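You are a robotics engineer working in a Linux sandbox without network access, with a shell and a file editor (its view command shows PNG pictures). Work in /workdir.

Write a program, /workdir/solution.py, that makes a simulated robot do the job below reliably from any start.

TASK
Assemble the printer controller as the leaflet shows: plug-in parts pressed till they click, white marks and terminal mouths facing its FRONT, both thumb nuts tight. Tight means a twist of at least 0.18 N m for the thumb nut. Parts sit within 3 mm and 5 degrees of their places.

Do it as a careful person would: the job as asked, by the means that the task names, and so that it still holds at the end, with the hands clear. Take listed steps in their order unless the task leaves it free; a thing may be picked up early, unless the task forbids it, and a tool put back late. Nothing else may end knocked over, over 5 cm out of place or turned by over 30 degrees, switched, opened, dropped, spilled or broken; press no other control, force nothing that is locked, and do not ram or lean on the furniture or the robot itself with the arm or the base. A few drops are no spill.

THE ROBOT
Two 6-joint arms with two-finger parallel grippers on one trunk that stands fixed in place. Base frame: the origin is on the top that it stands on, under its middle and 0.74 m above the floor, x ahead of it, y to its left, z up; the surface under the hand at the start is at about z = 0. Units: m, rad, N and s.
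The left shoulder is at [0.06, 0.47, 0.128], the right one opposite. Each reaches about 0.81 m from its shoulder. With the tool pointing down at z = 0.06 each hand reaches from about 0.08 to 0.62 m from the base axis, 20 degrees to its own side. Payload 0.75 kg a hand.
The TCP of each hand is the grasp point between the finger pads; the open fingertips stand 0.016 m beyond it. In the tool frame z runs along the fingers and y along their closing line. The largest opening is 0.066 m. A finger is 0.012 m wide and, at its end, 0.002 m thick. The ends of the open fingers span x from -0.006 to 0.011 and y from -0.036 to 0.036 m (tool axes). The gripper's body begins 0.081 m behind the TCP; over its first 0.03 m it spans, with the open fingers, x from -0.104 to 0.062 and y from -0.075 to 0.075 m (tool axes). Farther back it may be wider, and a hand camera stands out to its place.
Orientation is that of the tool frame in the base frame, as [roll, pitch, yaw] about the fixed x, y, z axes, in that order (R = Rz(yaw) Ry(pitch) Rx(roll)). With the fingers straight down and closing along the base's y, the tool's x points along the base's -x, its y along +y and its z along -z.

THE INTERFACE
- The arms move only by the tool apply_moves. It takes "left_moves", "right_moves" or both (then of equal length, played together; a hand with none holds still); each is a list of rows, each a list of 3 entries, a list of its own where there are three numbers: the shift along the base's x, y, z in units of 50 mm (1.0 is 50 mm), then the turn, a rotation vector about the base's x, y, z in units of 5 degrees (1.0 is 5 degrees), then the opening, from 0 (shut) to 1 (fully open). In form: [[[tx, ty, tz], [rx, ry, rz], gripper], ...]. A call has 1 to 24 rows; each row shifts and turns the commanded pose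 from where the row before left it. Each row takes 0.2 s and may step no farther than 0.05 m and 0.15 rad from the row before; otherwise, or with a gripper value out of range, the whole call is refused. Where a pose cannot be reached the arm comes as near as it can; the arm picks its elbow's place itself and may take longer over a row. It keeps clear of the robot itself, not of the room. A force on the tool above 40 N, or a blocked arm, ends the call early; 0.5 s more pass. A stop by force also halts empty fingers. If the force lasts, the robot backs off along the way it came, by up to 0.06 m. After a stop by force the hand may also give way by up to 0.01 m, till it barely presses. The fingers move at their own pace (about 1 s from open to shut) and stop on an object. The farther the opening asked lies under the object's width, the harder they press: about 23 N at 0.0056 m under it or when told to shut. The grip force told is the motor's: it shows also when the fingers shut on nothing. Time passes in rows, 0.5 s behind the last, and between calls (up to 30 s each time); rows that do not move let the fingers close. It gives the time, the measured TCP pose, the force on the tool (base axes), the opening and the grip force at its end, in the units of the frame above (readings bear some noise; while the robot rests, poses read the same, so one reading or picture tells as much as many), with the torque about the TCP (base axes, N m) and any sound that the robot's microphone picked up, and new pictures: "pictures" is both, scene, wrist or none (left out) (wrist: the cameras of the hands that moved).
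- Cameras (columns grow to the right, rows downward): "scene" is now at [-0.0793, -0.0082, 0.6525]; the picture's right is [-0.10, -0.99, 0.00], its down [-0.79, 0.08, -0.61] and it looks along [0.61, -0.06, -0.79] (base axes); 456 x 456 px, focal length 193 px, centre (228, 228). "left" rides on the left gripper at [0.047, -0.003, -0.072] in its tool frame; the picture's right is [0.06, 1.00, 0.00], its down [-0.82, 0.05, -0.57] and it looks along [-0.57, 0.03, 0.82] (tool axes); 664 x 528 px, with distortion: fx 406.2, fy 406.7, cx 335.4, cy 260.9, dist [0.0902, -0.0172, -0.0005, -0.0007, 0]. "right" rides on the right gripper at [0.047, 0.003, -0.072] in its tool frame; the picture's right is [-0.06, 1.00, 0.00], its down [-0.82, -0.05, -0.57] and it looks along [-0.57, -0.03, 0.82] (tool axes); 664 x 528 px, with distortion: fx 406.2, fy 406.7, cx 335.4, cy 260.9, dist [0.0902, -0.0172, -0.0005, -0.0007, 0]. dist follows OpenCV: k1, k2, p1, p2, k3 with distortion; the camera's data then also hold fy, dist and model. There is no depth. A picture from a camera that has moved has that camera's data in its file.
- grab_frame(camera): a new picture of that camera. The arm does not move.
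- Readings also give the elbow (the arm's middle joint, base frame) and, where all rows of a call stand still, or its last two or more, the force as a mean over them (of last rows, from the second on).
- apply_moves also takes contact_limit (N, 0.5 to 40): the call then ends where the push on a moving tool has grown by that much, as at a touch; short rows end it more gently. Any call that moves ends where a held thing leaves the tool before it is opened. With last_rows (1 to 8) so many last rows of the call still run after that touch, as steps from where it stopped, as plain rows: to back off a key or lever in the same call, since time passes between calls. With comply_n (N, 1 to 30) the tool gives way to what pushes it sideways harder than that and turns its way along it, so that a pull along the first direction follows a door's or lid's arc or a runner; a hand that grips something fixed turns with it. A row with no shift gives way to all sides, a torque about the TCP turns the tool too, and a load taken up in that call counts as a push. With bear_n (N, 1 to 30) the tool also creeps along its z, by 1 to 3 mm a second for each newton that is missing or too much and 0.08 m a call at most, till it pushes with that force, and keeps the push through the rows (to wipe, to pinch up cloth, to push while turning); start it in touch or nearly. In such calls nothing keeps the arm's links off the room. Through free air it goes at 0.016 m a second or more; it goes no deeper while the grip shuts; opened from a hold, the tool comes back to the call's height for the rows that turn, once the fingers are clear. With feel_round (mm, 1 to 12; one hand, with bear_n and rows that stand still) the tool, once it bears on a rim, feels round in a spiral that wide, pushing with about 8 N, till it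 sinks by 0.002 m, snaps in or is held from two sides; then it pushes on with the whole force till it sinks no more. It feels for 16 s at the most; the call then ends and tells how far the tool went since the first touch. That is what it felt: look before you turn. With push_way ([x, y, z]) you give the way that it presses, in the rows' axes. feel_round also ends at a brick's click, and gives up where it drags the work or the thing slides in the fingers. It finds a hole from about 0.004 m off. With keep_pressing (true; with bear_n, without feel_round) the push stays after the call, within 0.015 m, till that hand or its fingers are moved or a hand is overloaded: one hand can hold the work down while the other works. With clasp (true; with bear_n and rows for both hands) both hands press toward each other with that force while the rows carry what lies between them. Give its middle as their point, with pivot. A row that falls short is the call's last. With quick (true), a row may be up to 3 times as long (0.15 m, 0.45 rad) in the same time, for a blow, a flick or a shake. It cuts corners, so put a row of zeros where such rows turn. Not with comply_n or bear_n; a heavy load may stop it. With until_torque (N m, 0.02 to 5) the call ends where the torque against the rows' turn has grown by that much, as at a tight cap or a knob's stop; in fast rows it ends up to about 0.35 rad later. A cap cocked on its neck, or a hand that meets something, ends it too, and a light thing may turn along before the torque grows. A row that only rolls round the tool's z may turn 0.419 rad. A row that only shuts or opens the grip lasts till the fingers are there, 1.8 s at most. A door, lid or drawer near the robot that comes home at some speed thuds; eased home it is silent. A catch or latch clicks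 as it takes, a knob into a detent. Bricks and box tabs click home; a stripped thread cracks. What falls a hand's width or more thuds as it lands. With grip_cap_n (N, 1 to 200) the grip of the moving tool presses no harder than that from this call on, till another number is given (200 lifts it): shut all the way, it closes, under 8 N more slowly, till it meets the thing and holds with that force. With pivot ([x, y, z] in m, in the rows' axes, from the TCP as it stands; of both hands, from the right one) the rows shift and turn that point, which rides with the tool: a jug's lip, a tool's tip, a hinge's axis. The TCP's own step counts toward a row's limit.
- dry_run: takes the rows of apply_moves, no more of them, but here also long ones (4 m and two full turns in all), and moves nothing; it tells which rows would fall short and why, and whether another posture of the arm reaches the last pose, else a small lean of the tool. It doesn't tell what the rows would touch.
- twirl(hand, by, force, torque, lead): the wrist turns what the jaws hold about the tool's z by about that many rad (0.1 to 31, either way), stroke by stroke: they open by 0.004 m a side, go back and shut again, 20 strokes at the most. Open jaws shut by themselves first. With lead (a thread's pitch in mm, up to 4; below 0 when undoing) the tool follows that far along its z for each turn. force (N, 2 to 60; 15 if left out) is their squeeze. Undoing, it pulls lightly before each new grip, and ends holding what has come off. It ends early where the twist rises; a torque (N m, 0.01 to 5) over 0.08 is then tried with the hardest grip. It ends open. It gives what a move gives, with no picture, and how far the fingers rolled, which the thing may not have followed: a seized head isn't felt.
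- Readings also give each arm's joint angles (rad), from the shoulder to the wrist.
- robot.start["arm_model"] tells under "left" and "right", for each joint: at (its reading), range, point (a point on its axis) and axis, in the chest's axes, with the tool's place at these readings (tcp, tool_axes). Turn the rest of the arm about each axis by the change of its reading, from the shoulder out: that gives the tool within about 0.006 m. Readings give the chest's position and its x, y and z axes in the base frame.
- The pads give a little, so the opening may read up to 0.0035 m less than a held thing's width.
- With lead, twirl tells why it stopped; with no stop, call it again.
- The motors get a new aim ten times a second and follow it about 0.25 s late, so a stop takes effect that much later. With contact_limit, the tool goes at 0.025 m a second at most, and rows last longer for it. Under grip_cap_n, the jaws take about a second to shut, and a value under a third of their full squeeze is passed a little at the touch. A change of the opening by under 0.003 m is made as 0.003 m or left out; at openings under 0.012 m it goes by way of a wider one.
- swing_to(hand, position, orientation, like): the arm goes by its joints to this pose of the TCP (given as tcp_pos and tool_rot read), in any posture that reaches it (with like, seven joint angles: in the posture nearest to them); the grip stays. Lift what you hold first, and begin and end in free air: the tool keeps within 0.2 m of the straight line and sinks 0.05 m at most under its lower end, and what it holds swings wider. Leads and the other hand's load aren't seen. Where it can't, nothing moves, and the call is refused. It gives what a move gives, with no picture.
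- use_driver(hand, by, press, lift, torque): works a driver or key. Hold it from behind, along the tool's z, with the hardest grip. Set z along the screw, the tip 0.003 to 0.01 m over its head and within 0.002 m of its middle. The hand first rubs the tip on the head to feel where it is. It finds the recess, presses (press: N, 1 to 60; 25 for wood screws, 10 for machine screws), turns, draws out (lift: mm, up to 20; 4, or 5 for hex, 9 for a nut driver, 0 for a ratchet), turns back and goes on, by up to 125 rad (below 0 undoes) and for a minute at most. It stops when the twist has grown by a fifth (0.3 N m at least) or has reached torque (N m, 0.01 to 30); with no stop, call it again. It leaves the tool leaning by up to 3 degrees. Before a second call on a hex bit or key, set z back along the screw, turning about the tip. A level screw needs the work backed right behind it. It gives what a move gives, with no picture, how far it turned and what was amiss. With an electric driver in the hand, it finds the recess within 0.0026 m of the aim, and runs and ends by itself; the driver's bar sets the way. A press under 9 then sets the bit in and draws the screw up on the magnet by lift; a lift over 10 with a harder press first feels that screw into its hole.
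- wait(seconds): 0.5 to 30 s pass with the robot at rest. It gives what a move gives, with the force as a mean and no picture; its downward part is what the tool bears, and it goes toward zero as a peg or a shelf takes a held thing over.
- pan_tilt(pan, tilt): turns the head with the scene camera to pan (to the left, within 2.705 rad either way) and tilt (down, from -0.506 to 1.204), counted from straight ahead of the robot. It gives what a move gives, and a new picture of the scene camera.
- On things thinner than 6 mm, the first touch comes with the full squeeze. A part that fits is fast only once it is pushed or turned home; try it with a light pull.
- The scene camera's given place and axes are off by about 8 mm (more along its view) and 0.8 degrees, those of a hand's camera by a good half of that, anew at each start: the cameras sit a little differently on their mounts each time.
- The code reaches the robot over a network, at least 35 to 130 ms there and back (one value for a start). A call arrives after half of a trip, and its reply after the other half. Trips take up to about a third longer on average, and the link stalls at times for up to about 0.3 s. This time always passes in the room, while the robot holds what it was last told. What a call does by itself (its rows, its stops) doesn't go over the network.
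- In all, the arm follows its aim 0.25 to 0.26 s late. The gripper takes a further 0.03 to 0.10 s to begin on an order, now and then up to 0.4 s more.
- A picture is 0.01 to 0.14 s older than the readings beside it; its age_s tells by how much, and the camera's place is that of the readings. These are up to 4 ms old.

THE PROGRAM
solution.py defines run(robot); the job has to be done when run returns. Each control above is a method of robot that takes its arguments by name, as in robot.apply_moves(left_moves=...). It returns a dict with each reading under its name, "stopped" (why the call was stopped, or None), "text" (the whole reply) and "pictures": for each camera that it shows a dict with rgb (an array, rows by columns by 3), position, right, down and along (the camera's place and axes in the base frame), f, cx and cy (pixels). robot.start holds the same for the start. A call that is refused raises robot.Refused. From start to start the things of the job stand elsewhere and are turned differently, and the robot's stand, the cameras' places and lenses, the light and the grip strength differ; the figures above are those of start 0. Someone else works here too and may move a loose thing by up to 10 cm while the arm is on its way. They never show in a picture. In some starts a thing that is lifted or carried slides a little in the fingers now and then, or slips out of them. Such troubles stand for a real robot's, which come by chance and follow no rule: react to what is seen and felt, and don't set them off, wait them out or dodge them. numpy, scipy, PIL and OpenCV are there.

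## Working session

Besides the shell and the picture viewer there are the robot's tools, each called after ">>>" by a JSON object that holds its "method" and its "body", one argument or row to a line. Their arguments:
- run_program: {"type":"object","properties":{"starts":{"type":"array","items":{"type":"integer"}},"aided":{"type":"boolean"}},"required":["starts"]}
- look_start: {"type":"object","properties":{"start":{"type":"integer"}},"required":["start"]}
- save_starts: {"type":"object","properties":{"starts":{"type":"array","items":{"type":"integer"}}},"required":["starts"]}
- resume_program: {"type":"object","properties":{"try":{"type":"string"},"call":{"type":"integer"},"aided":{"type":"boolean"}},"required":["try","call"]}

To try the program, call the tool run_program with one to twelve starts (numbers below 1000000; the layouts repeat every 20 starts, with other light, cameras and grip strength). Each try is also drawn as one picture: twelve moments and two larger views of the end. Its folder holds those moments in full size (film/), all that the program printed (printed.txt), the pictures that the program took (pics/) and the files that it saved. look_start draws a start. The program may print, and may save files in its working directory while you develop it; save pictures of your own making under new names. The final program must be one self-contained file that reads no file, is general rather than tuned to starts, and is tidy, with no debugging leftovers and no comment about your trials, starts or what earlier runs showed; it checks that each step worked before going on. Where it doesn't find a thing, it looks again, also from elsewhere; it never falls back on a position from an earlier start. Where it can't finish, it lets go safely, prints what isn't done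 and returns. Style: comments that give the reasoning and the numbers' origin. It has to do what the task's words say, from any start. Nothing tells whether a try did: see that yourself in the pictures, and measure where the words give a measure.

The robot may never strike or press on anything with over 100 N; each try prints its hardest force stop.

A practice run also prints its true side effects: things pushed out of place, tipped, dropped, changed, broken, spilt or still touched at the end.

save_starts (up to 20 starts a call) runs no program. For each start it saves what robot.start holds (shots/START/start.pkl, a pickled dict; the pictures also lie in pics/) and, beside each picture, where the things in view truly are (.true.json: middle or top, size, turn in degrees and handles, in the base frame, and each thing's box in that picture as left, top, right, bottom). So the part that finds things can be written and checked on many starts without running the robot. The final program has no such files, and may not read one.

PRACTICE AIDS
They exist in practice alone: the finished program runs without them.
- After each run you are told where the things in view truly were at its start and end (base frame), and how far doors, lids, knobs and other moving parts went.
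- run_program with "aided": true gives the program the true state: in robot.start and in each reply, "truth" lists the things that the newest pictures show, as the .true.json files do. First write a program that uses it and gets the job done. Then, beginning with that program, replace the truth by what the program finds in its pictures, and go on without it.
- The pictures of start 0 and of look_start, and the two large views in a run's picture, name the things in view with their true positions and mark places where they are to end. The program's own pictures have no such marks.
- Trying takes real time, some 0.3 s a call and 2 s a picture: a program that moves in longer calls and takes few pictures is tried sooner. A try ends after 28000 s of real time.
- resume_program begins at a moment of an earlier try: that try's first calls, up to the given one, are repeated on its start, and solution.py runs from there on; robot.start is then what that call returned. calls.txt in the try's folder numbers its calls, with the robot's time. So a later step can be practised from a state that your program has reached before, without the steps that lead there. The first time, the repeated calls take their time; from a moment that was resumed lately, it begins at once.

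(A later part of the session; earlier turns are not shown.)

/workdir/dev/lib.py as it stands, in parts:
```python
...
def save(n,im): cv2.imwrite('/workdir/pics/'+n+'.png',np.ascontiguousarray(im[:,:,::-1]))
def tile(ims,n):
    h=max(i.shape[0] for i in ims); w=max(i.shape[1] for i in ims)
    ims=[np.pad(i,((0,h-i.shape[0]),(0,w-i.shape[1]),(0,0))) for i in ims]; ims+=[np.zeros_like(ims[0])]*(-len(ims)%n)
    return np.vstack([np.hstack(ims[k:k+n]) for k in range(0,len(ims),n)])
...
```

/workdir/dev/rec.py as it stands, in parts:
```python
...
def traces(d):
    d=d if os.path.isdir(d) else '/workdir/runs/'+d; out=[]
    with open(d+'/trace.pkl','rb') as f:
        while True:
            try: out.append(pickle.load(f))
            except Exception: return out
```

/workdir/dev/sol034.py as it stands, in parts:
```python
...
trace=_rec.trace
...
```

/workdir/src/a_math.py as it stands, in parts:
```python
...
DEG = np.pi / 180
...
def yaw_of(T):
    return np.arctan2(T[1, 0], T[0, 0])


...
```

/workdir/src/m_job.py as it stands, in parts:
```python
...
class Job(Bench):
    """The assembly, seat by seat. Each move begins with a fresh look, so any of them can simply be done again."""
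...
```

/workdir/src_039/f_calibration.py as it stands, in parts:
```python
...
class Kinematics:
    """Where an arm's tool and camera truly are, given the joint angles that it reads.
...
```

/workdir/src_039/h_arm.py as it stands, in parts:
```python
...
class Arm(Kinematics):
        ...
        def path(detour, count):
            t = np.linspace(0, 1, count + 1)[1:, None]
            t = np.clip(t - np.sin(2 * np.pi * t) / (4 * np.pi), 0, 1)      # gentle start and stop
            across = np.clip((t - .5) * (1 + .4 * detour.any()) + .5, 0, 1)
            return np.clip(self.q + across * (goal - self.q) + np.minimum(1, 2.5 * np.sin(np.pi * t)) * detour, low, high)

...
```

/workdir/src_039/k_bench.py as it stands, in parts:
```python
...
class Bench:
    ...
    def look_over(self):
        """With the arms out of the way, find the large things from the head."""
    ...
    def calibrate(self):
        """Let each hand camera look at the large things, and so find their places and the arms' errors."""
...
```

View /workdir/runs/039_start108/film.png

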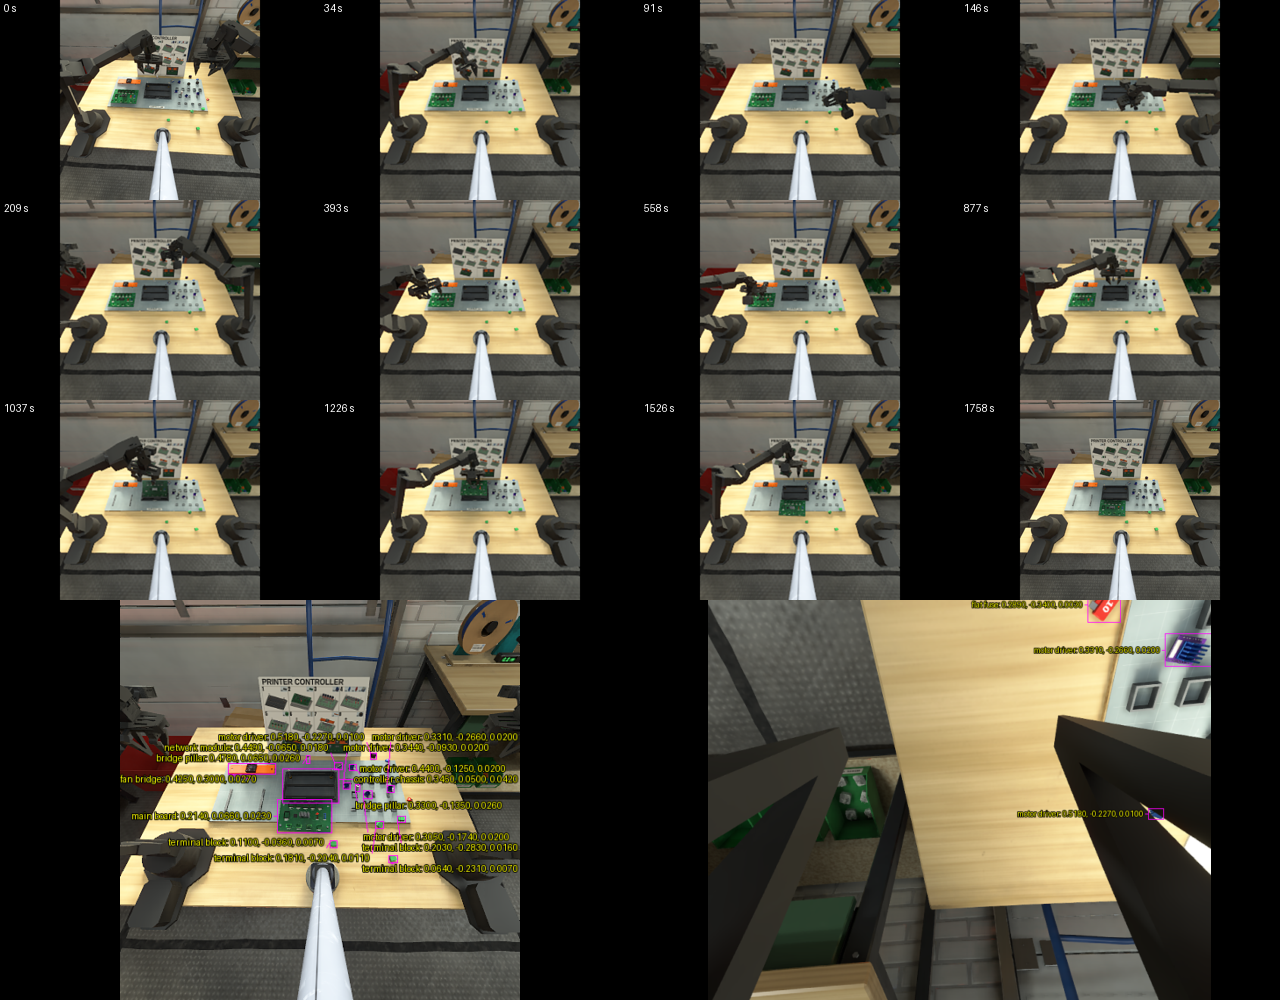

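```bash
cd /workdir; ls runs/039_start108 | head; ls runs/039_start108/pics | head -8; ls runs/039_start108/pics | wc -l; cat runs/039_start108/pics/$(ls runs/039_start108/pics | grep json | sed -n 8p); echo; cat src/k_bench.py
```

```text
calls.txt
film
film.png
pics
printed.txt
solution.py
000_left.json
000_left.png
000_right.json
000_right.png
000_scene.json
000_scene.png
006_scene.json
006_scene.png
490
{"position": [0.1384, 0.1918, 0.2155], "right": [-0.5876, 0.7729, -0.2395], "down": [0.4507, 0.5584, 0.6965], "along": [0.6721, 0.3013, -0.6765], "f": 406.2, "cx": 335.4, "cy": 260.9, "fy": 406.7, "dist": [0.0902, -0.0172, -0.0005, -0.0007, 0], "model": "radial", "age_s": 0.092}


# ------------------------------------------------------------------ bench

class Bench:
    """What is known of the table: the arms' errors, the large things and the small parts."""
    USUAL = (-.06, -.46), (.58, .2)     # the small parts' half of the kit board and the table round it

    def __init__(self, robot):
        self.robot = robot
        self.arms = {side: Arm(robot, side) for side in SHOULDER}
        self.left, self.right = self.arms.values()
        self.places, self.leaflet = {}, None
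        self.parts, self.hints = [], []     # hints are spots of a part's colour that no part fitted
        self.mounted = []                   # pairs of a kind and its pose on the chassis
        self.absent = None                  # the large thing that is in a hand
        self.glances = 0                    # seeds the choice of viewpoints, so that each look differs
        self.setbacks = 0                   # in the step now under way

    @property
    def strict(self):
        """A factor on the agreement asked of a fit. It eases with each setback, since blurred pictures never fit well."""
        return max(1 - .06 * self.setbacks, .7)

    def things(self, without=()):
        things = [(ROBOT, np.eye(4)), (LEAFLET, self.leaflet)]
        things += [(LANDMARKS[name].pieces, T) for name, T in self.places.items() if name not in (*without, self.absent)]
        things += [(kind.pieces, self.places["chassis"] @ T) for kind, T in self.mounted]
        return things + [(part.kind.pieces, part.T) for part in self.parts if part not in without]

    def room(self, without=()):
        return Room(self.things(without))

    def park(self, arm):
        if not arm.parked:
            arm.park(self.room())

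    def make_way_for(self, arm):
        self.park(self.left if arm is self.right else self.right)

    def look_over(self):
        """With the arms out of the way, find the large things from the head."""
        unknown = Room([(ROBOT, np.eye(4)), ([block(350, 0, 500, 900, 0, 80, DARK)], np.eye(4))])
        for arm in self.arms.values():
            arm.park(unknown)
        for pan, tilt in ((0, 1.05), (0, .9), (.2, 1.15), (-.2, 1.15)):
            self.robot.pan_tilt(pan=pan, tilt=tilt)
            self.robot.wait(seconds=.5)
            found = overview(self.robot.grab_frame(camera="scene")["pictures"]["scene"])
            if found:
                view, self.places = found
                self.leaflet = find_leaflet(view, self.places["kit"]).T
                return
        raise Trouble("the kit is not in sight")

    def varied_shots(self, arm, targets, count):
        """Pictures of these places from postures as unlike each other as can be."""
        room = self.room()
        q, _ = arm.viewpoints(room, np.repeat(targets, 400, 0), .25, 32)
        q = q[abs(q[:, 5]) < 2]
        weighed, chosen = q * [4, 3, 2, 1.5, 2, 1], [arm.effort(q).argmin()]
        while len(chosen) < count:
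            chosen.append(norm(weighed[:, None] - weighed[chosen]).min(1).argmax())
        shots = arm.look_from(room, q[chosen], 32)
        if len(shots) < count - 2:
            raise Trouble("the kit cannot be looked at")
        return shots

    def bare_points(self):
        """Points of the kit board on which none of the large things stands."""
        points = app(self.places["kit"], grid(np.arange(-.35, .351, .01), np.arange(-.13, .131, .01), [0]))
        return points[self.room().height(points, 16) < KIT_TOP + MM]

    def calibrate(self):
        """Let each hand camera look at the large things, and so find their places and the arms' errors."""
        arms, rough, bare = list(self.arms.values()), dict(self.places), self.bare_points()
        kit = rough["kit"]
        middle, shots, sightings = self.places["chassis"][:3, 3], [], []
        for arm, side in ((self.left, -1), (self.right, 1)):
            targets = np.vstack([app(self.places["kit"], [(side * x, y, 0) for x in (.2, .28) for y in (-.06, .04)]), middle])
            own = self.varied_shots(arm, targets, 8)
            if arm is self.left:
                self.park(arm)
            seen = [(shot, app(inv(shot.T), bare)) for shot in own]
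            arm.white = arm.white * bare_colour(np.vstack([s.colours(s.project(P[s.shows(P)])) for s, P in seen]))
            sightings += sight_fingers([shot.refresh() for shot in own])
            shots += own
        known, votes = list(sightings), dict.fromkeys(self.places, 0)
        adjust(arms, self.places, rough, sightings)
        for shot in shots:
            unsure = len({id(s.q) for s in sightings if s.arm is shot.arm}) < 4
            sightings += sight_landmarks(shot.refresh(), self.places, votes, unsure)
            for name in [name for name in votes if votes[name] < 0]:
                votes[name], rough[name] = -votes[name], rough[name] @ HALF_TURN
                for s in sightings:
                    s.M = s.M @ HALF_TURN if s.name == name else s.M
            adjust(arms, self.places, rough, sightings)
        # Now that the arms are known, every match starts close to the truth.
        sightings = known + [s for shot in shots for s in sight_landmarks(shot.refresh(), self.places, votes, False)]
        misses = norm(adjust(arms, self.places, rough, sightings))
        self.leaflet = self.places["kit"] @ (HALF_TURN if rough["kit"][:3, 0] @ kit[:3, 0] < 0 else np.eye(4)) @ inv(kit) @ self.leaflet
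        trace("calibrated", arms={a.side: (a.given_mount, a.errors, a.white) for a in arms}, places=dict(self.places), leaflet=self.leaflet, misses=misses, votes=votes, names=[(s.arm.side, s.name) for s in sightings])  #dev
        shots, chassis, bridge = [shot.refresh() for shot in shots], self.places["chassis"], self.places["bridge"]
        self.places["chassis"] = chassis = max(chassis, chassis @ HALF_TURN, key=lambda T: brass_at_studs(shots, T))
        # The bridge's ends are alike: taken as lying the way the chassis does, it need not be swung about.
        self.places["bridge"] = max(bridge, bridge @ HALF_TURN, key=lambda T: T[:3, 0] @ chassis[:3, 0])
        return shots

    def evidence(self, shots):
        """What these pictures show beyond the known things. The studs come last: they stand out of the plates."""
        things = [(KIT[1:] if pieces is KIT else pieces, T) for pieces, T in self.things()]
        return [Evidence(shot, things + [(CHASSIS[-2:], self.places["chassis"])]) for shot in shots]

    def take_stock(self, shots, points):
        """Put the small parts that these pictures show at these points in the place of those known there."""
        tree = cKDTree(points[:, :2])
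        known = [part for part in self.parts if tree.query(part.middle[:2])[0] <= 3 * MM]
        self.parts = [part for part in self.parts if part not in known]
        self.hints = [hint for hint in self.hints if tree.query(hint[1][:2])[0] > 3 * MM]
        found, hints = find_parts(self.evidence(shots), self.room(self.parts), points, known)
        self.parts += [part for part in found if all(norm(part.middle - old.middle) > .009 for old in self.parts)]
        self.hints += hints
        trace("stock", parts=[(p.kind.name, p.T, p.worth, p.agreed, p.lead) for p in found], shots=len(shots))  #dev

    def survey(self, lower, upper, distance=.23, shots=()):
        """Look at every point of this stretch of table from two sides, and find the parts there."""
        arm = self.left if lower[1] + upper[1] > .08 else self.right
        self.make_way_for(arm)
        self.glances += 1
        room, rng, shots = self.room(), np.random.default_rng(self.glances), list(shots)
        points = grid(*(np.arange(a, b, .02) for a, b in zip(lower, upper)), [0])
        points = points[room.height(points) < HIGHEST_FLOOR]
        points[:, 2] = room.height(points) + .008
        arm.set_opening(arm.OPEN)
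        q, cameras = arm.viewpoints(room, rng.choice(points, 1500), distance, 32, self.glances)
        cameras = np.vstack([np.reshape([shot.T for shot in shots], (-1, 4, 4)), cameras])
        P, eyes = np.float32(app(inv(cameras), points)), cameras[:, :3, 3]
        sees = (shots or [arm.look()])[0].shows(P) & (norm(P) < distance + .07) & room.in_sight(eyes, points)
        ways, first, count = unit(eyes[:, None] - points), np.zeros_like(points), np.zeros(len(points))
        chosen = []
        for k in range(len(shots) + min(25, len(q))):
            news = sees & (count < 2) & (np.sum(ways * first, -1) < np.cos(15 * DEG))
            if k >= len(shots):
                k = news.sum(1).argmax()
                if news[k].sum() < 3:
                    break
                chosen.append(q[k - len(shots)])
            first[news[k]] = ways[k, news[k]]
            count += news[k]
        shots += arm.look_from(room, chosen, 32)
        self.take_stock(shots, grid(*(np.arange(a, b, .003) for a, b in zip(lower, upper)), [0]))

    def look_round(self, point):
        """Survey as far as someone may have moved a part, or as it may have bounced."""
        self.survey(point[:2] - .12, point[:2] + .12, .19)

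    def close_shots(self, point, count=3, distance=.14, unlike=(), unlisted=()):
        """Pictures of this point from near by, from sides well apart from each other and from earlier shots."""
        self.glances += 1
        room, options = Room(unlisted, self.room()), []
        top = np.append(point[:2], max(point[2], room.height(point)))
        for arm in self.arms.values():
            if not len(arm.load):
                q, cameras = arm.viewpoints(room, np.tile(point, (1500, 1)), distance + np.arange(1500) % 3 * .02, 16, self.glances)
                free = room.in_sight(cameras[:, :3, 3], top[None])[:, 0]
                options.append((min(free.sum(), 300) * (1 if arm.parked else 2.5), arm, q[free], cameras[free, :3, 3] - point))
        _, arm, q, ways = max(options, key=lambda option: option[0])
        if len(q) < 10:
            if distance > .33:
                raise Trouble("a place cannot be looked at")
            return self.close_shots(point, count, distance + .03, unlike, unlisted)
        self.make_way_for(arm)
        arm.withdraw(room)
        arm.opening, shots = arm.OPEN, list(unlike)
        for _ in range(count):
            apart = np.min([np.full(len(q), 40 * DEG)] + [angle(ways, shot.T[:3, 3] - point) for shot in shots], 0)
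            # From straight above, neither a part's height nor its lean would show; 40 mm farther off costs as much as 7 degrees.
            k = (apart - .15 * arm.effort(q) - abs(angle(ways, Z) - 30 * DEG) - 3 * norm(ways)).argmax()
            arm.travel(room, q[k])
            shots.append(arm.look())
        return shots

    def inspect(self, point, kind):
        """The part of this kind at the point, or None; its neighbours are noted too."""
        points, shots = grid(*[np.arange(-.04, .04, .003)] * 2, [0]), []
        for _ in range(2):
            shots = self.close_shots(point, unlike=shots)
            self.take_stock(shots, points[norm(points) < .04] + point * [1, 1, 0])
            near = [part for part in self.parts if part.kind is kind and norm(part.middle - point) < .03]
            part = min(near, key=lambda part: norm(part.middle - point), default=None)
            if part is None or part.lead > .1 and part.agreed > .55:
                break
        return part

    def searches(self, kind):
        """The looks to take for a kind of part, ever farther afield; after each survey its likeliest new hints."""
        (x, y), tried = self.places["chassis"][:2, 3], [np.ones(3)]
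        for stretch in (None, self.USUAL, ((x - .1, y - .13), (x + .1, y + .13), .17), ((-.06, .1), (.62, .5)),
                        ((.15, -.7), (.7, -.4)), ((-.06, -.46), (.3, .1), .18), ((.28, -.46), (.62, .1), .18)):
            if stretch:
                yield functools.partial(self.survey, *stretch)
            hints = sorted((hint for hint in self.hints if hint[0] in kind.colours), key=lambda hint: -hint[2].agreed)
            for k, (_, point, part) in enumerate(hints[:6]):
                if norm(np.array(tried) - point).min() > .02 and (part.agreed > .4 or stretch and k < 2):
                    tried.append(point)
                    yield functools.partial(self.inspect, point, kind)

    def solid_of(self, name):
        if name != "chassis":
            return LANDMARKS[name]
        return Solid(CHASSIS + [piece for kind, T in self.mounted for piece in moved(kind.pieces, T)], 2)

    def find_again(self, name):
        """Find a large thing within 0.13 m and a quarter turn of how it was last seen."""
        solid, point = self.solid_of(name), self.places[name][:3, 3]
        last = flat(*point, yaw_of(self.places[name]))
        for distance, turn in ((.26, 45), (.32, 90)):
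            steps = grid(*[np.arange(-.13, .131, .004)] * 2, np.arange(-turn, turn + 1, 3) * DEG)
            moves, shots = pose(about(Z, steps[:, 2]), steps * [1, 1, 0]), self.close_shots(point, 2, distance)
            # Most of their edges run along x, so they also fit fairly well when shifted that way.
            fits = [Fit(solid, shots, self.places[name] @ pose(p=x * X), (12, 8, 5, 3, 2), (.01, .05)) for x in (0, -.012, .012)]
            if max(fit.agreed for fit in fits) < .6:
                for shot in shots:
                    M = inv(shot.T) @ last
                    fits += [Fit(solid, shots, shot.T @ change @ M, (16, 12, 8, 5, 3, 2), (.02, .2))
                             for change in best_changes(shot, [(solid, last)], M @ moves @ inv(M), 4)]
            fit = max(fits, key=lambda fit: fit.merit * (fit.count > 150))
            trace("found", name=name, T=fit.T, T0=self.places[name], agreed=fit.agreed, count=fit.count)  #dev
            if fit.agreed > .48 * self.strict and fit.count > 150:
                self.places[name] = flat(*fit.T[:2, 3], KIT_TOP, yaw_of(fit.T)) if name == "chassis" else fit.T
                return fit.T
        raise Trouble(f"the {name} is not in sight")

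    def spots(self):
        """Free, level places to set a part down at: one that both arms reach, and one for each alone."""
        room = Room([(part.kind.pieces, part.T) for _, _, part in self.hints], self.room())
        points = grid(np.arange(.12, .5, .01), np.arange(-.35, .351, .01), [0])
        points[:, 2] = room.height(points)
        ring = grid(*[np.arange(-.02, .021, .01)] * 2, [0])
        level = (room.height(points[:, None] + ring).min(1) > points[:, 2] - MM) & (points[:, 2] < KIT_TOP + MM)
        points = points[level & (room.height(points, 32) < points[:, 2] + MM)]
        crowded = .05 * (room.height(points, 50) > points[:, 2] + .012)
        return [points[(norm(points[:, :2] - near) + crowded).argmin()] for near in ((.24, 0), (.3, -.2), (.3, .2))]
```

```bash
cd /workdir/dev; cat > w1.py <<'E'
"w1.py run cam from count step: tile plain pictures"
from lib import *
fs=sorted(glob.glob('/workdir/runs/%s/pics/*_%s.png'%(sys.argv[1],sys.argv[2])),key=lambda f:int(os.path.basename(f).split('_')[0]))
fs=[f for f in fs if int(os.path.basename(f).split('_')[0])>=int(sys.argv[3])][::int(sys.argv[5]) if len(sys.argv)>5 else 1][:int(sys.argv[4])]
ims=[]
for f in fs:
    im=cv2.resize(cv2.imread(f)[:,:,::-1],None,fx=.6,fy=.6,interpolation=cv2.INTER_AREA); cv2.putText(im,os.path.basename(f)[:-4],(3,14),0,.5,(255,255,0),1); ims.append(im)
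save('a',tile(ims,4))
E
python w1.py 039_start108 left 1 16; cat ../src/f_calibration.py
```

```text
# ------------------------------------------------------------ calibration

class Kinematics:
    """Where an arm's tool and camera truly are, given the joint angles that it reads.

    The errors are an offset in each joint, a shift and turn of the camera on
    its mount and a shift and turn of the shoulder. SPREAD holds their usual
    sizes; together they make the millimetres and 2 to 6 degrees of the data sheet.
    """
    SPREAD = np.r_[np.array([1.5, .7, .7, 4, 1.5, 1.5]) * DEG, [5 * MM] * 3, [.4 * DEG] * 3,
                   6 * MM, 6 * MM, 3 * MM, [.4 * DEG] * 3]

    def __init__(self, side, given_mount):
        self.side, self.given_mount, self.white = side, given_mount, np.float32([160] * 3)
        self.set_errors(np.zeros(18))

    def set_errors(self, errors):
        self.errors = errors
        self.mount = self.given_mount @ pose(rot(errors[9:12]), errors[6:9])
        self.base = nudge(np.eye(4), errors[12:18], SHOULDER[self.side])

    def tool_at(self, q):
        return self.base @ fk(self.side, q + self.errors[:6])

    def camera_at(self, q):
        return self.tool_at(q) @ self.mount

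    def joints_for(self, T):
        return ik(self.side, inv(self.base) @ T) - self.errors[:6]


class Shot(View):
    """A hand camera's picture, with the joint angles and the opening it was taken at."""

    def __init__(self, arm, picture, q, width):
        super().__init__(picture, None)
        self.arm, self.q, self.width = arm, q, width
        self.refresh()

    def refresh(self):
        """Take over what is now known of the arm."""
        self.T, self.white, self.free = self.arm.camera_at(self.q), self.arm.white, self.lit
        self.hide(fingers(self.width / MM), inv(self.arm.mount), 6)
        return self


class Sighting:
    """A fitted thing as the camera saw it, and how far that can be trusted in each way."""

    def __init__(self, name, shot, fit):
        self.name, self.arm, self.q = name, shot.arm, shot.q
        self.M, self.pivot = inv(shot.T) @ fit.T, app(inv(shot.T), fit.pivot)
        R = np.kron(np.eye(2), shot.T[:3, :3])
        # However sharp the picture, the error model itself is good to 0.3 mm and 0.1 degrees only.
        doubt = np.linalg.inv(R.T @ fit.firmness @ R + np.eye(6)) + np.diag(np.repeat([.3 * MM, .1 * DEG], 3) ** 2)
        self.scale = np.linalg.cholesky(np.linalg.inv(doubt)).T


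def adjust(arms, places, rough, sightings):
    """The arms' errors and the places of the things on the table that explain all sightings best."""
    names = list(places)
    # The head camera's rough places share a large error and have small ones of their own.
    spread = np.r_[np.tile(Kinematics.SPREAD, len(arms)), .03, .03, .03, np.tile([.004, .004, .03], len(names))]
    groups = [[s for s in sightings if s.arm is arm] for arm in arms]
    groups = [[np.array([getattr(s, key) for s in group]) for key in ("q", "M", "pivot", "scale", "name")]
              for group in groups]

    def misses(values):
        errors, moves = np.split(values * spread, [18 * len(arms)])
        shared, *own_moves = [flat(x, y, 0, yaw) for x, y, yaw in moves.reshape(-1, 3)]
        for name, move in zip(names, own_moves):
            places[name] = shared @ rough[name] @ move
        out = [values]
        for arm, own, (q, M, pivot, scale, seen) in zip(arms, errors.reshape(-1, 18), groups):
            arm.set_errors(own)
            if len(q):
                tools = arm.tool_at(q)
                things = np.array([places.get(name, tool) for name, tool in zip(seen, tools)])
                D = inv(tools @ arm.mount) @ things @ inv(M)
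                gap = np.c_[np.einsum("nij,nj->ni", D[:, :3, :3], pivot) + D[:, :3, 3] - pivot, rotvec(D[:, :3, :3])]
                miss = np.einsum("nij,nj->ni", scale, gap)
                size = np.sum(miss ** 2, 1, keepdims=True) / 30 + 1e-9      # a false match counts little
                out.append((miss * np.sqrt(np.log1p(size) / size)).ravel())
        return np.concatenate(out)

    guess = np.r_[np.concatenate([arm.errors for arm in arms]), np.zeros(3 + 3 * len(names))] / spread
    return misses(least_squares(misses, guess, method="lm", ftol=1e-4).x)[len(guess):].reshape(-1, 6)


def sight_fingers(shots):
    """The open fingers show where the camera sits on its mount.

    They stay put and are dark, so the brightest of several pictures outlines them best.
    """
    view = copy.copy(shots[0])
    view.rgb, view.free = np.max([shot.rgb for shot in shots], 0), view.lit
    solid, steps = Solid(fingers(view.width / MM), .3), np.arange(-15, 16) * MM
    tool = view.T @ inv(view.arm.mount)
    change = best_changes(view, [(solid, tool)], pose(p=grid(steps, steps, steps[::2])))[0]
    fit = Fit(solid, [view], view.T @ change @ inv(view.T) @ tool, (8, 5, 3, 2), (.004, .006), app(tool, .01 * Z))
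    return [Sighting("fingers", view, fit)] if fit.agreed > .5 else []


def sight_landmarks(shot, places, votes, rough):
    """Sightings of the large things in one picture.

    With a rough arm the picture is first swung until their colours fall into
    place. Each is tried both ways round; votes count which way fitted better.
    """
    changes = [np.eye(4)]
    if rough:
        swing = np.arange(-10, 10.1, .8) * DEG
        things = [(LANDMARKS[name], T) for name, T in places.items()]
        changes += best_changes(shot, things, pose(rot(grid(swing, swing, swing[::2]))), 2)
    tried = []
    for change in changes:
        found = {}
        for name, T in places.items():
            ways = [T, T @ HALF_TURN] if abs(votes[name]) < 200 and name != "bridge" else [T]
            found[name] = [Fit(LANDMARKS[name], [shot], shot.T @ change @ inv(shot.T) @ way,
                               (12, 8, 5, 3, 2) if rough else (5, 3, 2), (.01, .04)) for way in ways]
        tried.append((sum(max(0, *(fit.merit for fit in fits)) for fits in found.values()), found))
    sightings = []
    for name, fits in max(tried, key=lambda t: t[0])[1].items():
        best = max(fits, key=lambda fit: fit.merit)
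        if best.count > 50 and best.agreed > .55:
            votes[name] += fits[0].merit - fits[-1].merit
            if best is not fits[0]:
                best.T = best.T @ HALF_TURN
            sightings.append(Sighting(name, shot, best))
    return sightings


def brass_at_studs(shots, chassis):
    """How much brass shows round the studs' feet, were the chassis at this pose: little else tells its back from its front."""
    round_foot = grid(*[np.arange(-14, 15, 2)] * 2, [13])
    points = app(chassis, np.vstack([round_foot + [*stud, 0] for stud in STUDS]) * MM)
    seen = [(shot, app(inv(shot.T), points)) for shot in shots]
    return likeness(np.vstack([shot.colours(shot.project(P[shot.shows(P)])) for shot, P in seen]))[:, BRASS].mean()
```

View /workdir/pics/a.png

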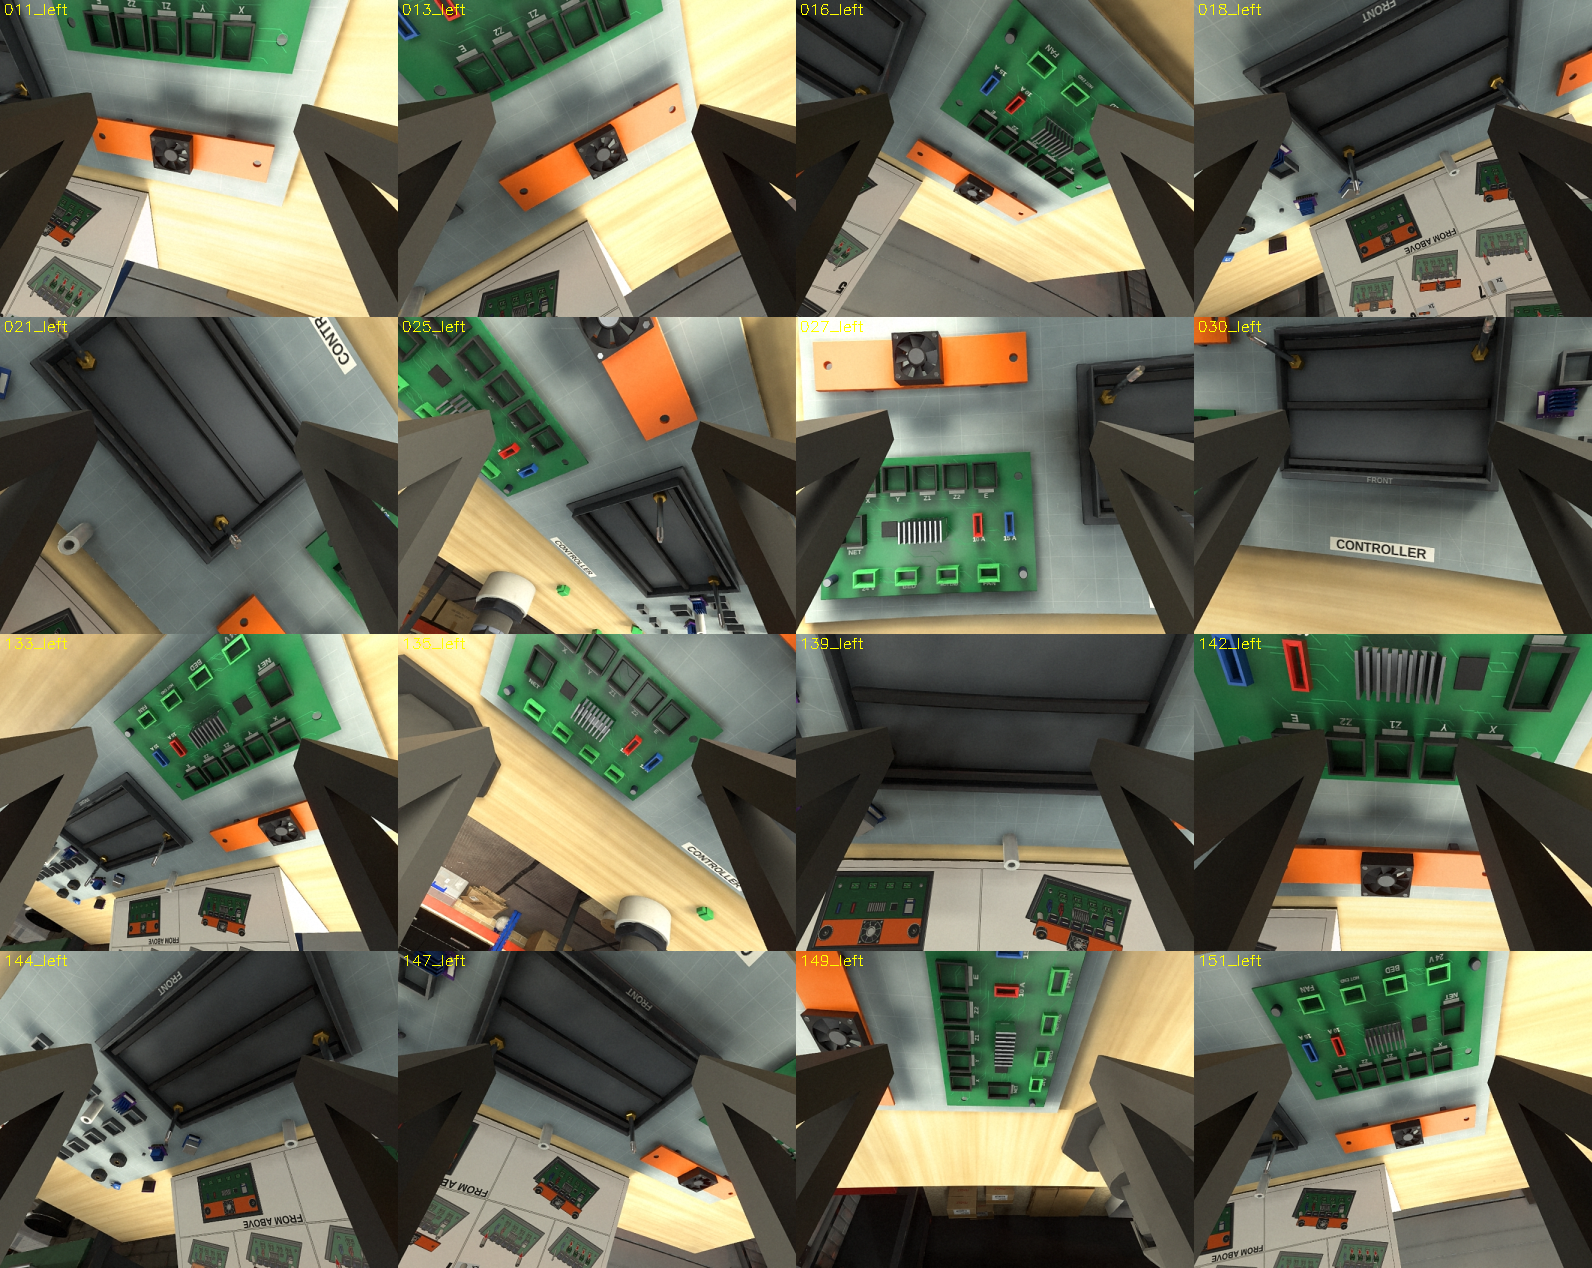

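```bash
cd /workdir/dev; cat > x9.py <<'E'
def run(robot):
    b=Job(robot); b.look_over(); b.calibrate()
E
python mk.py ck.py x9.py; cat t6.py; python w1.py 039_start100 left 1900 16; sed -n 1,140p ../src/j_grasps.py
```

```text
2731 lines
from lib import *
class B(Job):
    def __init__(s,arms,places,parts,leaflet):
        s.arms,s.places,s.parts,s.leaflet,s.mounted,s.absent,s.hints=arms,places,parts,leaflet,[],None,[]; s.left,s.right=arms["left"],arms["right"]; s.left.snaps=s.right.snaps=0
def as_arms(R):
    out={}
    for h,k in R.arms.items():
        a=Arm.__new__(Arm); a.__dict__.update(k.__dict__); a.barred=np.full((1,5),9.); a.load=np.zeros((0,3)); a.opening=a.width=.066; a.q=PARKED[h]; out[h]=a
    return out
def chain_of(b,part,seat,show=True):
    out=[]; arms=list(b.arms.values())
    for _ in range(6):
        m=plan_move(arms,b.room([part]),part,b.place_of(seat),b.spots(),0)
        if m is None: out.append('NONE'); break
        out.append('%.1f%s w%.0f %d>%d%s'%(m.cost,m.arm.side[0],m.width/MM,angle((m.start@m.grasp)[:3,2],-Z)/DEG,angle((m.end@m.grasp)[:3,2],-Z)/DEG,'!' if m.final else ' t%d'%(angle(m.end[:3,2],Z)/DEG)))
        if m.final: break
        T=m.end; rest=min((r for r,_ in part.kind.rests),key=lambda r:angle(T[2,:3],(r@part.kind.turns)[:,2,:3]).min()); k=angle(T[2,:3],(rest@part.kind.turns)[:,2,:3]).argmin()
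        R=turn_onto(T[:3,:3]@(rest@part.kind.turns[k])[2,:3],Z)@T[:3,:3]; mid=app(T,part.kind.middle); part=Part(part.kind,pose(p=[*mid[:2],b.room([part]).height(mid)])@part.kind.on_floor(R))
    return ' | '.join(out)
def bench(run,upto):
    R=Run(run); b=B(as_arms(R),{k:R.places[k] for k in('kit','chassis')},[],R.leaflet); b.mounted=[(MAIN_BOARD,BOARD_ON_CHASSIS)]
    for s in SEATS[1:upto]: b.mounted.append((s.kind,inv(b.places['chassis'])@b.place_of(s)))
    return R,b
if __name__=='__main__':
  for k in map(int,sys.argv[1:]):
    R,b=bench('025_start10',k); seat=SEATS[k]; kind=seat.kind
    for rest,tip in kind.rests:
        for yaw in (0,120):
            t=time.time(); print(kind.name,rest[:3,2].round(1),yaw,chain_of(b,Part(kind,flat(.2,-.33,0,yaw*DEG)@rest),seat),'%.0fs'%(time.time()-t),flush=True)


# ----------------------------------------------------------------- grasps
TIP = np.array([3.5, 0, 16]) * MM       # the middle of the fingers' ends, in the tool frame
# A nut is turned about the tool's z, but the pads hold it best about their middle.
NUT_AXIS = 1.3 * MM * X


class Grasps:
    """The ways to hold a kind of part: tool poses in its frame, with width and cost.

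    The fingers close along one of its axes and come from any side. A grasp
    counts if the pads get a fair patch of flat face, and nothing that stands
    out farther is within 1.5 mm of their outline.
    """

    def __init__(self, kind):
        tools, widths, areas = [], [], []
        offsets = grid([-2.5, 0, 2.5], [0], [-1, 1.5, 4, 7]) * MM
        if kind is NUT:
            offsets[:, 0] = offsets[:, 0] * .2 + TIP[0] - NUT_AXIS[0]
        approaches = DOWN @ about(Y, np.arange(48) * 7.5 * DEG)
        if not kind.round:
            approaches = np.vstack([other @ approaches @ half for other in rot([0 * X, X * np.pi / 2, Z * np.pi / 2])
                                    for half in about(Z, [0, np.pi])])
        for grip in kind.grips:
            cloud = skin(kind.pieces, 1)
            cloud = cloud[norm(cloud - grip) < .035] - grip
            for R in approaches:
                x, y, z = np.moveaxis(np.float32(cloud @ R)[None] - np.float32(offsets - TIP)[:, None], -1, 0) / MM
                out = np.maximum(z - 16, np.maximum(-1.6 - .366 * (16 - z) - x, x - 8.5 - .172 * (16 - z)))
                lo, hi = np.where(out < 1.5, y, 99).min(1), np.where(out < 1.5, y, -99).max(1)
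                area = np.minimum(*(np.sum((out < -.7) & (abs(y - end[:, None]) < .5), 1) for end in (lo, hi)))
                for k in np.flatnonzero((area >= 10) & (hi - lo < 50)):
                    tools.append(pose(R, grip + R @ (offsets[k] - TIP + (lo[k] + hi[k]) / 2 * MM * Y)))
                    widths.append((hi[k] - lo[k]) * MM)
                    areas.append(area[k])
        self.tools, self.widths, self.areas = np.array(tools), np.array(widths), np.array(areas)
        self.costs = 8 / np.sqrt(np.minimum(self.areas, 130)) - .7


@functools.cache
def grasps_of(kind):
    return Grasps(kind)


def hand_cost(room, tools, widths, gap=0., flattest=56 * DEG):
    """The cost of the hand's lean and of its nearness to things, with the fingers at these widths or a gap beyond."""
    lean = angle(tools[:, :3, 2], -Z)
    cost = np.where(lean < flattest, (lean / (45 * DEG)) ** 2, np.inf)
    for batch in np.array_split(np.flatnonzero(np.isfinite(cost)), len(tools) // 200 + 1):
        T = np.float32(tools[batch])
        palm = app(T, np.float32(PALM_SKIN))
        free = room.clear(palm, 8, 6) & room.clear(palm - .04 * T[:, None, :3, 2], 8, 6)
        cost[batch] += np.where(free, .4 * ~room.clear(palm, 16, 12), np.inf)
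        batch, T = batch[free], T[free]
        shut = np.hstack([app(T, np.float32(FINGER_SKIN * [1, side, 1])) for side in (-1, 1)])
        outward = np.repeat(np.float32([-1, 1]), len(FINGER_SKIN))[:, None] * T[:, None, :3, 1]
        holding = shut + np.float32(widths[batch, None, None] / 2) * outward
        wide = holding + np.float32(gap) * outward
        free = room.clear(wide, 1, .3) & room.clear(holding, 1, .3)     # nothing else may come between them
        cost[batch] += np.where(free, .3 * ~room.clear(wide, 2, 1.8) + .3 * ~room.clear(wide, 4, .3), np.inf)
    return cost


def reach_cost(arm, tools):
    """The cost of nearness to the joints' limits, at these poses and some way above them."""
    q = arm.joints_for(np.stack([tools, shifted(tools, .03 * Z)]))
    return np.where(arm.usable(q, -.1).all(0), .5 * ~within_limits(q, 0).all(0) + .3 * ~within_limits(q, .2).all(0), np.inf)


GAPS = (3.5 * MM, 2 * MM)       # between each finger and the part, before it is gripped
RELEASE_GAP = 1.8 * MM
# A push down on leaning fingers bends the soft wrist, and so jams the part.
PRESSING_LEAN = 17 * DEG


def option_costs(arms, room, kind, poses, gaps, which=slice(None)):
    """For each arm and grasp: the least cost of the hand at one of these poses of the part, that pose and the gap."""
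    grasps = grasps_of(kind)
    tools = poses[:, None] @ grasps.tools[which]
    widths = np.broadcast_to(grasps.widths[which], tools.shape[:2])
    cost = np.full((len(gaps), len(poses), len(arms), tools.shape[1]), np.inf)
    steep = np.nonzero(tools[..., 2, 2] < -.55)
    if len(steep[0]):
        reach = np.array([reach_cost(arm, tools[steep]) for arm in arms]).T
        near = np.isfinite(reach).any(1)
        i, j = steep[0][near], steep[1][near]
        for k, gap in enumerate(gaps):
            cost[k, i, :, j] = reach[near] + (hand_cost(room, tools[i, j], widths[i, j], gap) + .7 * k)[:, None]
    return cost


class Move:
    """One arm takes the part, seen as lying at start, by a grasp and brings it to end.

    held is the part's pose in the tool frame: at first as planned, then as seen.
    """
    # Between the pads a part can only slide, or turn about the closing line.
    SLIDES = grid(np.arange(-5, 5.1, .5), [0], np.arange(-6, 6.1, .5)) * MM
    TURNS = np.array([0, -6, 6, -12, 12, -18, 18, -26, 26]) * DEG

    def __init__(self, cost, arm, kind, g, start, gap, end, final):
        grasps = grasps_of(kind)
        self.cost, self.arm, self.kind, self.start, self.gap, self.end, self.final = cost, arm, kind, start, gap, end, final
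        self.grasp, self.width, self.held = grasps.tools[g], grasps.widths[g], inv(grasps.tools[g])
        self.docked = False     # whether it is in its seat or on its stud, and so must not be carried off
        self.felt = self.marks = self.downs = None

    @property
    def fits_fingers(self):
        """The pads give, so the opening reads about 1 mm under the part's width."""
        return abs(self.arm.width + MM - self.width) < 2.5 * MM

    @property
    def foot(self):
        """Where the middle of the part's lower end is to go."""
        ends = app(self.end, [[0, 0, 0], [0, 0, 2 * self.kind.middle[2]]])
        return ends[ends[:, 2].argmin()]

    @property
    def offset(self):
        """How far it now is from there."""
        return app(self.arm.tool @ self.held @ inv(self.end), self.foot) - self.foot

    def rests_at(self, height):
        """Touch tells that the part is no higher than this. A slide away from the camera hardly shows in its picture."""
        down = -max(self.offset[2] - height, 0) * self.arm.tool[2, :3]
        self.held, self.felt = shifted(self.held, down), shifted(self.felt, down)

    def in_tool_frame(self, shot):
        view = copy.copy(shot)
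        view.T = self.arm.mount
        return view, view.creases()

    def memorise(self, shot):
        """Note the part's edges as they show when the fingers have just shut on it."""
        view, creases = self.in_tool_frame(shot)
        self.felt, self.downs, M = self.held, [-self.arm.tool[2, :3]], inv(view.T) @ self.held
        px = np.argwhere(view.cover(self.kind.pieces, M, 2) & (abs(creases) > .85))[:, ::-1]
```

>>> {"method": "run_program", "body": {
  "starts": [108,116,100],
  "aided": true
}}

```text
start 108: the program ran to its end; ended at 108 s after 45 calls; force stops 0; side effects: none; picture: runs/040_start108/film.png
truly, at the start (base frame, m): controller chassis middle [0.345, 0.05, 0.042], turned -90.0 degrees; main board middle [0.278, 0.3, 0.031], turned -90.0 degrees; bridge pillar middle [0.478, 0.065, 0.026], turned 85.0 degrees; bridge pillar middle [0.33, -0.135, 0.026], turned 7.0 degrees; fan bridge middle [0.425, 0.3, 0.027], turned -90.0 degrees; motor driver middle [0.44, -0.125, 0.02], turned -22.0 degrees; motor driver middle [0.344, -0.093, 0.02], turned -177.0 degrees; motor driver middle [0.305, -0.174, 0.02], turned -44.0 degrees; motor driver middle [0.331, -0.266, 0.02], turned -14.0 degrees; motor driver middle [0.518, -0.227, 0.01], turned -25.0 degrees; network module middle [0.449, -0.065, 0.018], turned -146.0 degrees; flat fuse middle [0.289, -0.34, 0.003], turned -110.0 degrees; flat fuse middle [0.483, -0.285, 0.012], turned -84.0 degrees; terminal block middle [0.11, -0.036, 0.007], turned 3.0 degrees; terminal block middle [0.203, -0.283, 0.016], turned 0.0 degrees; terminal block middle [0.181, -0.204, 0.011], turned -127.0 degrees
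truly, at the end (base frame, m): controller chassis middle [0.345, 0.05, 0.042], turned -90.0 degrees; main board middle [0.278, 0.3, 0.031], turned -90.0 degrees; bridge pillar middle [0.478, 0.065, 0.026], turned 85.0 degrees; bridge pillar middle [0.33, -0.135, 0.026], turned 7.0 degrees; fan bridge middle [0.425, 0.3, 0.027], turned -90.0 degrees; motor driver middle [0.44, -0.125, 0.02], turned -22.0 degrees; motor driver middle [0.344, -0.093, 0.02], turned -177.0 degrees; motor driver middle [0.305, -0.174, 0.02], turned -44.0 degrees; motor driver middle [0.331, -0.266, 0.02], turned -14.0 degrees; motor driver middle [0.518, -0.227, 0.01], turned -25.0 degrees; network module middle [0.449, -0.065, 0.018], turned -146.0 degrees; flat fuse middle [0.289, -0.34, 0.003], turned -110.0 degrees; flat fuse middle [0.483, -0.285, 0.012], turned -84.0 degrees; terminal block middle [0.11, -0.036, 0.007], turned 3.0 degrees; terminal block middle [0.203, -0.283, 0.016], turned 0.0 degrees; terminal block middle [0.181, -0.204, 0.011], turned -127.0 degrees

start 116: the program ran to its end; ended at 112 s after 47 calls; force stops 0; side effects: none; picture: runs/040_start116/film.png
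truly, at the start (base frame, m): controller chassis middle [0.345, 0.0, 0.042], turned -90.0 degrees; main board middle [0.278, 0.25, 0.031], turned -90.0 degrees; bridge pillar middle [0.507, -0.009, 0.013], turned -49.0 degrees; fan bridge middle [0.425, 0.25, 0.027], turned -90.0 degrees; motor driver middle [0.467, 0.042, 0.02], turned 74.0 degrees; motor driver middle [0.337, -0.181, 0.02], turned 20.0 degrees; motor driver middle [0.316, -0.275, 0.02], turned 111.0 degrees; motor driver middle [0.505, -0.28, 0.013], turned -74.0 degrees; motor driver middle [0.37, -0.339, 0.022], turned -90.0 degrees; network module middle [0.477, -0.159, 0.018], turned 52.0 degrees; flat fuse middle [0.32, -0.381, 0.003], turned -161.0 degrees; terminal block middle [0.199, -0.194, 0.016], turned -179.0 degrees; terminal block middle [0.247, -0.389, 0.007], turned 161.0 degrees; terminal block middle [0.239, -0.339, 0.016], turned 138.0 degrees; terminal block middle [0.178, -0.325, 0.011], turned -147.0 degrees; thumb nut middle [0.44, -0.265, 0.017], turned -90.0 degrees
truly, at the end (base frame, m): controller chassis middle [0.345, 0.0, 0.042], turned -90.0 degrees; main board middle [0.278, 0.25, 0.031], turned -90.0 degrees; fan bridge middle [0.425, 0.25, 0.027], turned -90.0 degrees; motor driver middle [0.337, -0.181, 0.02], turned 20.0 degrees; motor driver middle [0.316, -0.275, 0.02], turned 111.0 degrees; motor driver middle [0.505, -0.28, 0.013], turned -74.0 degrees; network module middle [0.477, -0.159, 0.018], turned 52.0 degrees; flat fuse middle [0.32, -0.381, 0.003], turned -161.0 degrees; flat fuse middle [0.293, -0.23, 0.012], turned -161.0 degrees; terminal block middle [0.199, -0.194, 0.016], turned -179.0 degrees; terminal block middle [0.247, -0.389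, 0.007], turned 161.0 degrees; terminal block middle [0.239, -0.339, 0.016], turned 138.0 degrees; terminal block middle [0.178, -0.325, 0.011], turned -147.0 degrees; thumb nut middle [0.44, -0.265, 0.017], turned -90.0 degrees; thumb nut middle [0.441, -0.384, 0.013], turned -3.0 degrees; controller kit board middle [0.34, 0.0, 0.01], turned -90.0 degrees

start 100: the program ran to its end; ended at 100 s after 45 calls; force stops 0; side effects: none; picture: runs/040_start100/film.png
truly, at the start (base frame, m): controller chassis middle [0.402, -0.023, 0.042], turned -84.0 degrees; main board middle [0.278, 0.2, 0.031], turned -90.0 degrees; bridge pillar middle [0.475, -0.21, 0.026], turned -94.0 degrees; fan bridge middle [0.425, 0.2, 0.027], turned -90.0 degrees; motor driver middle [0.4, -0.249, 0.02], turned 34.0 degrees; motor driver middle [0.366, -0.165, 0.02], turned 71.0 degrees; motor driver middle [0.37, -0.297, 0.022], turned -90.0 degrees; motor driver middle [0.297, -0.415, 0.02], turned 73.0 degrees; network module middle [0.305, -0.225, 0.021], turned -90.0 degrees; flat fuse middle [0.487, -0.336, 0.012], turned 27.0 degrees; flat fuse middle [0.466, -0.276, 0.012], turned 138.0 degrees; terminal block middle [0.138, -0.182, 0.007], turned 163.0 degrees; terminal block middle [0.128, -0.32, 0.007], turned -104.0 degrees; thumb nut middle [0.44, -0.315, 0.017], turned -90.0 degrees; thumb nut middle [0.44, -0.375, 0.017], turned -90.0 degrees; controller leaflet middle [0.614, -0.068, 0.133], turned -88.0 degrees
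truly, at the end (base frame, m): controller chassis middle [0.402, -0.023, 0.042], turned -84.0 degrees; main board middle [0.278, 0.2, 0.031], turned -90.0 degrees; bridge pillar middle [0.475, -0.21, 0.026], turned -94.0 degrees; bridge pillar middle [0.329, -0.163, 0.026], turned 176.0 degrees; fan bridge middle [0.425, 0.2, 0.027], turned -90.0 degrees; motor driver middle [0.366, -0.165, 0.02], turned 71.0 degrees; motor driver middle [0.37, -0.297, 0.022], turned -90.0 degrees; motor driver middle [0.322, -0.288, 0.021], turned -130.0 degrees; network module middle [0.305, -0.225, 0.021], turned -90.0 degrees; flat fuse middle [0.487, -0.336, 0.012], turned 27.0 degrees; flat fuse middle [0.466, -0.276, 0.012], turned 138.0 degrees; terminal block middle [0.138, -0.182, 0.007], turned 163.0 degrees; terminal block middle [0.128, -0.32, 0.007], turned -104.0 degrees; terminal block middle [0.248, -0.434, 0.007], turned -17.0 degrees; controller kit board middle [0.34, -0.05, 0.01], turned -90.0 degrees; controller leaflet middle [0.614, -0.068, 0.133], turned -88.0 degrees
```

```bash
cd /workdir/dev; cat > w2.py <<'E'
"calibration summaries"
from lib import *
for p in sys.argv[1:]:
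  for d in sorted(glob.glob('/workdir/runs/'+p+'*')):
    if not os.path.exists(d+'/trace.pkl'): continue
    for t in traces(d):
        if t['kind']=='calibrated':
            print(d[-12:],{k:(np.round(T[:2,3]*1e3),round(yaw_of(T)/DEG,1)) for k,T in t['places'].items()} if len(sys.argv)<3 and 0 else '')
            for h,(m,e,w) in t['arms'].items():
                n=[(nm[0],int(x)) for (s,nm),x in zip(sorted(t['names'],key=lambda a:a[0]),t['misses']) if s==h]
                print('  ',h[0],(e/Kinematics.SPREAD).round(1),' '.join('%s%d'%a for a in n))
E
python w2.py 040; sed -n '/^class Run/,/^def \|^class [A-Z][a-z]*[^n]:/p' lib.py | head -40
```

```text
040_start100 
   l [-0.2 -0.   0.2  0.6  0.8  1.4 -0.2  0.6  0.9 -1.2  0.6 -0.1  0.  -0.2  0.1  0.3 -0.2 -0.1] f2 k1 c1 b1 b1 k1 c2 b1 b1 k1 c2 b1 b2 k1 c0 b1 b1 k2 c4 b1 b1 k3 c3 b1 b2 k1 c3 b0 k3 c1 b0
   r [-0.  -0.4  0.4  0.2 -0.7 -1.4 -0.   0.6  1.1  0.1  0.6 -0.2  0.   0.2  0.8 -0.6  0.6 -0. ] f2 k3 c2 k3 k2 c2 b1 k3 c2 b0 c2 k0 k2 c1 k1 c3 b0
040_start108 
   l [ 0.8  0.8  1.9  1.  -1.2  0.7 -0.8  3.9 -3.6  2.9  0.8  0.9  0.1  0.3 -7.6 -0.6  1.7  0.2] k2 b5 k3 b4 b3 k3 b3 b4 k0 c1 b2
   r [-0.2 -1.2 -0.1  0.1 -0.2  0.5  0.8  0.8  0.   0.2  0.1 -0.  -0.2 -0.4  0.1 -1.   1.7 -0. ] f2 k1 c2 k3 c3 k1 k2 c2 k3 c0 k2 c1 k1 c4 k2
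040_start116 
   l [-0.4 -0.6  0.3  0.4 -0.8 -0.5  1.   1.1  2.  -0.7 -0.6 -0.9 -0.4 -0.1 -0.2  0.6  0.2 -0.1] f3 k1 c0 b0 b1 k2 c3 b0 b1 k1 b1 k2 c2 b1 b1 k2 k4 c4 b1 b1 k2 b1 b1 k2 b0 b1
   r [-1.1  0.6 -1.4  0.9  2.  -0.7 -0.6  0.4  0.3  0.   0.2  1.2  0.3 -0.   0.2  1.4  1.3 -0.3] f1 k2 c2 c3 k3 c3 k5 c1 b2 c1
class Run:
    "a run with its calibration; R.shot(n) is the picture of call n"
    def __init__(s,run):
        s.L,s.tr=load(run),traces(run); c=[t for t in s.tr if t['kind'] in('ckpt','calibrated')][0]; s.places,s.leaflet=c['places'],c['leaflet']; s.arms={}
        for h,v in c['arms'].items(): a=s.arms[h]=Kinematics(h,v[0]); a.set_errors(v[1]); a.white=v[2]
        s.pics=[r['n'] for r in s.L if r['n'] and any(h in r['pictures'] for h in s.arms)]
    def shot(s,n):
        r=s.L[n]; h=[h for h in s.arms if h in r['pictures']][0]; return Shot(s.arms[h],pic(r,h),read_joints(r,h),r[h+'_grip_width'])
    def last(s,n,k=1): return [s.shot(m) for m in [m for m in s.pics if m<=n][-k:]]
    def of(s,kind): return [t for t in s.tr if t['kind']==kind]
KIND={k.name:k for k in KINDS+[MAIN_BOARD,FAN_BRIDGE]}
```

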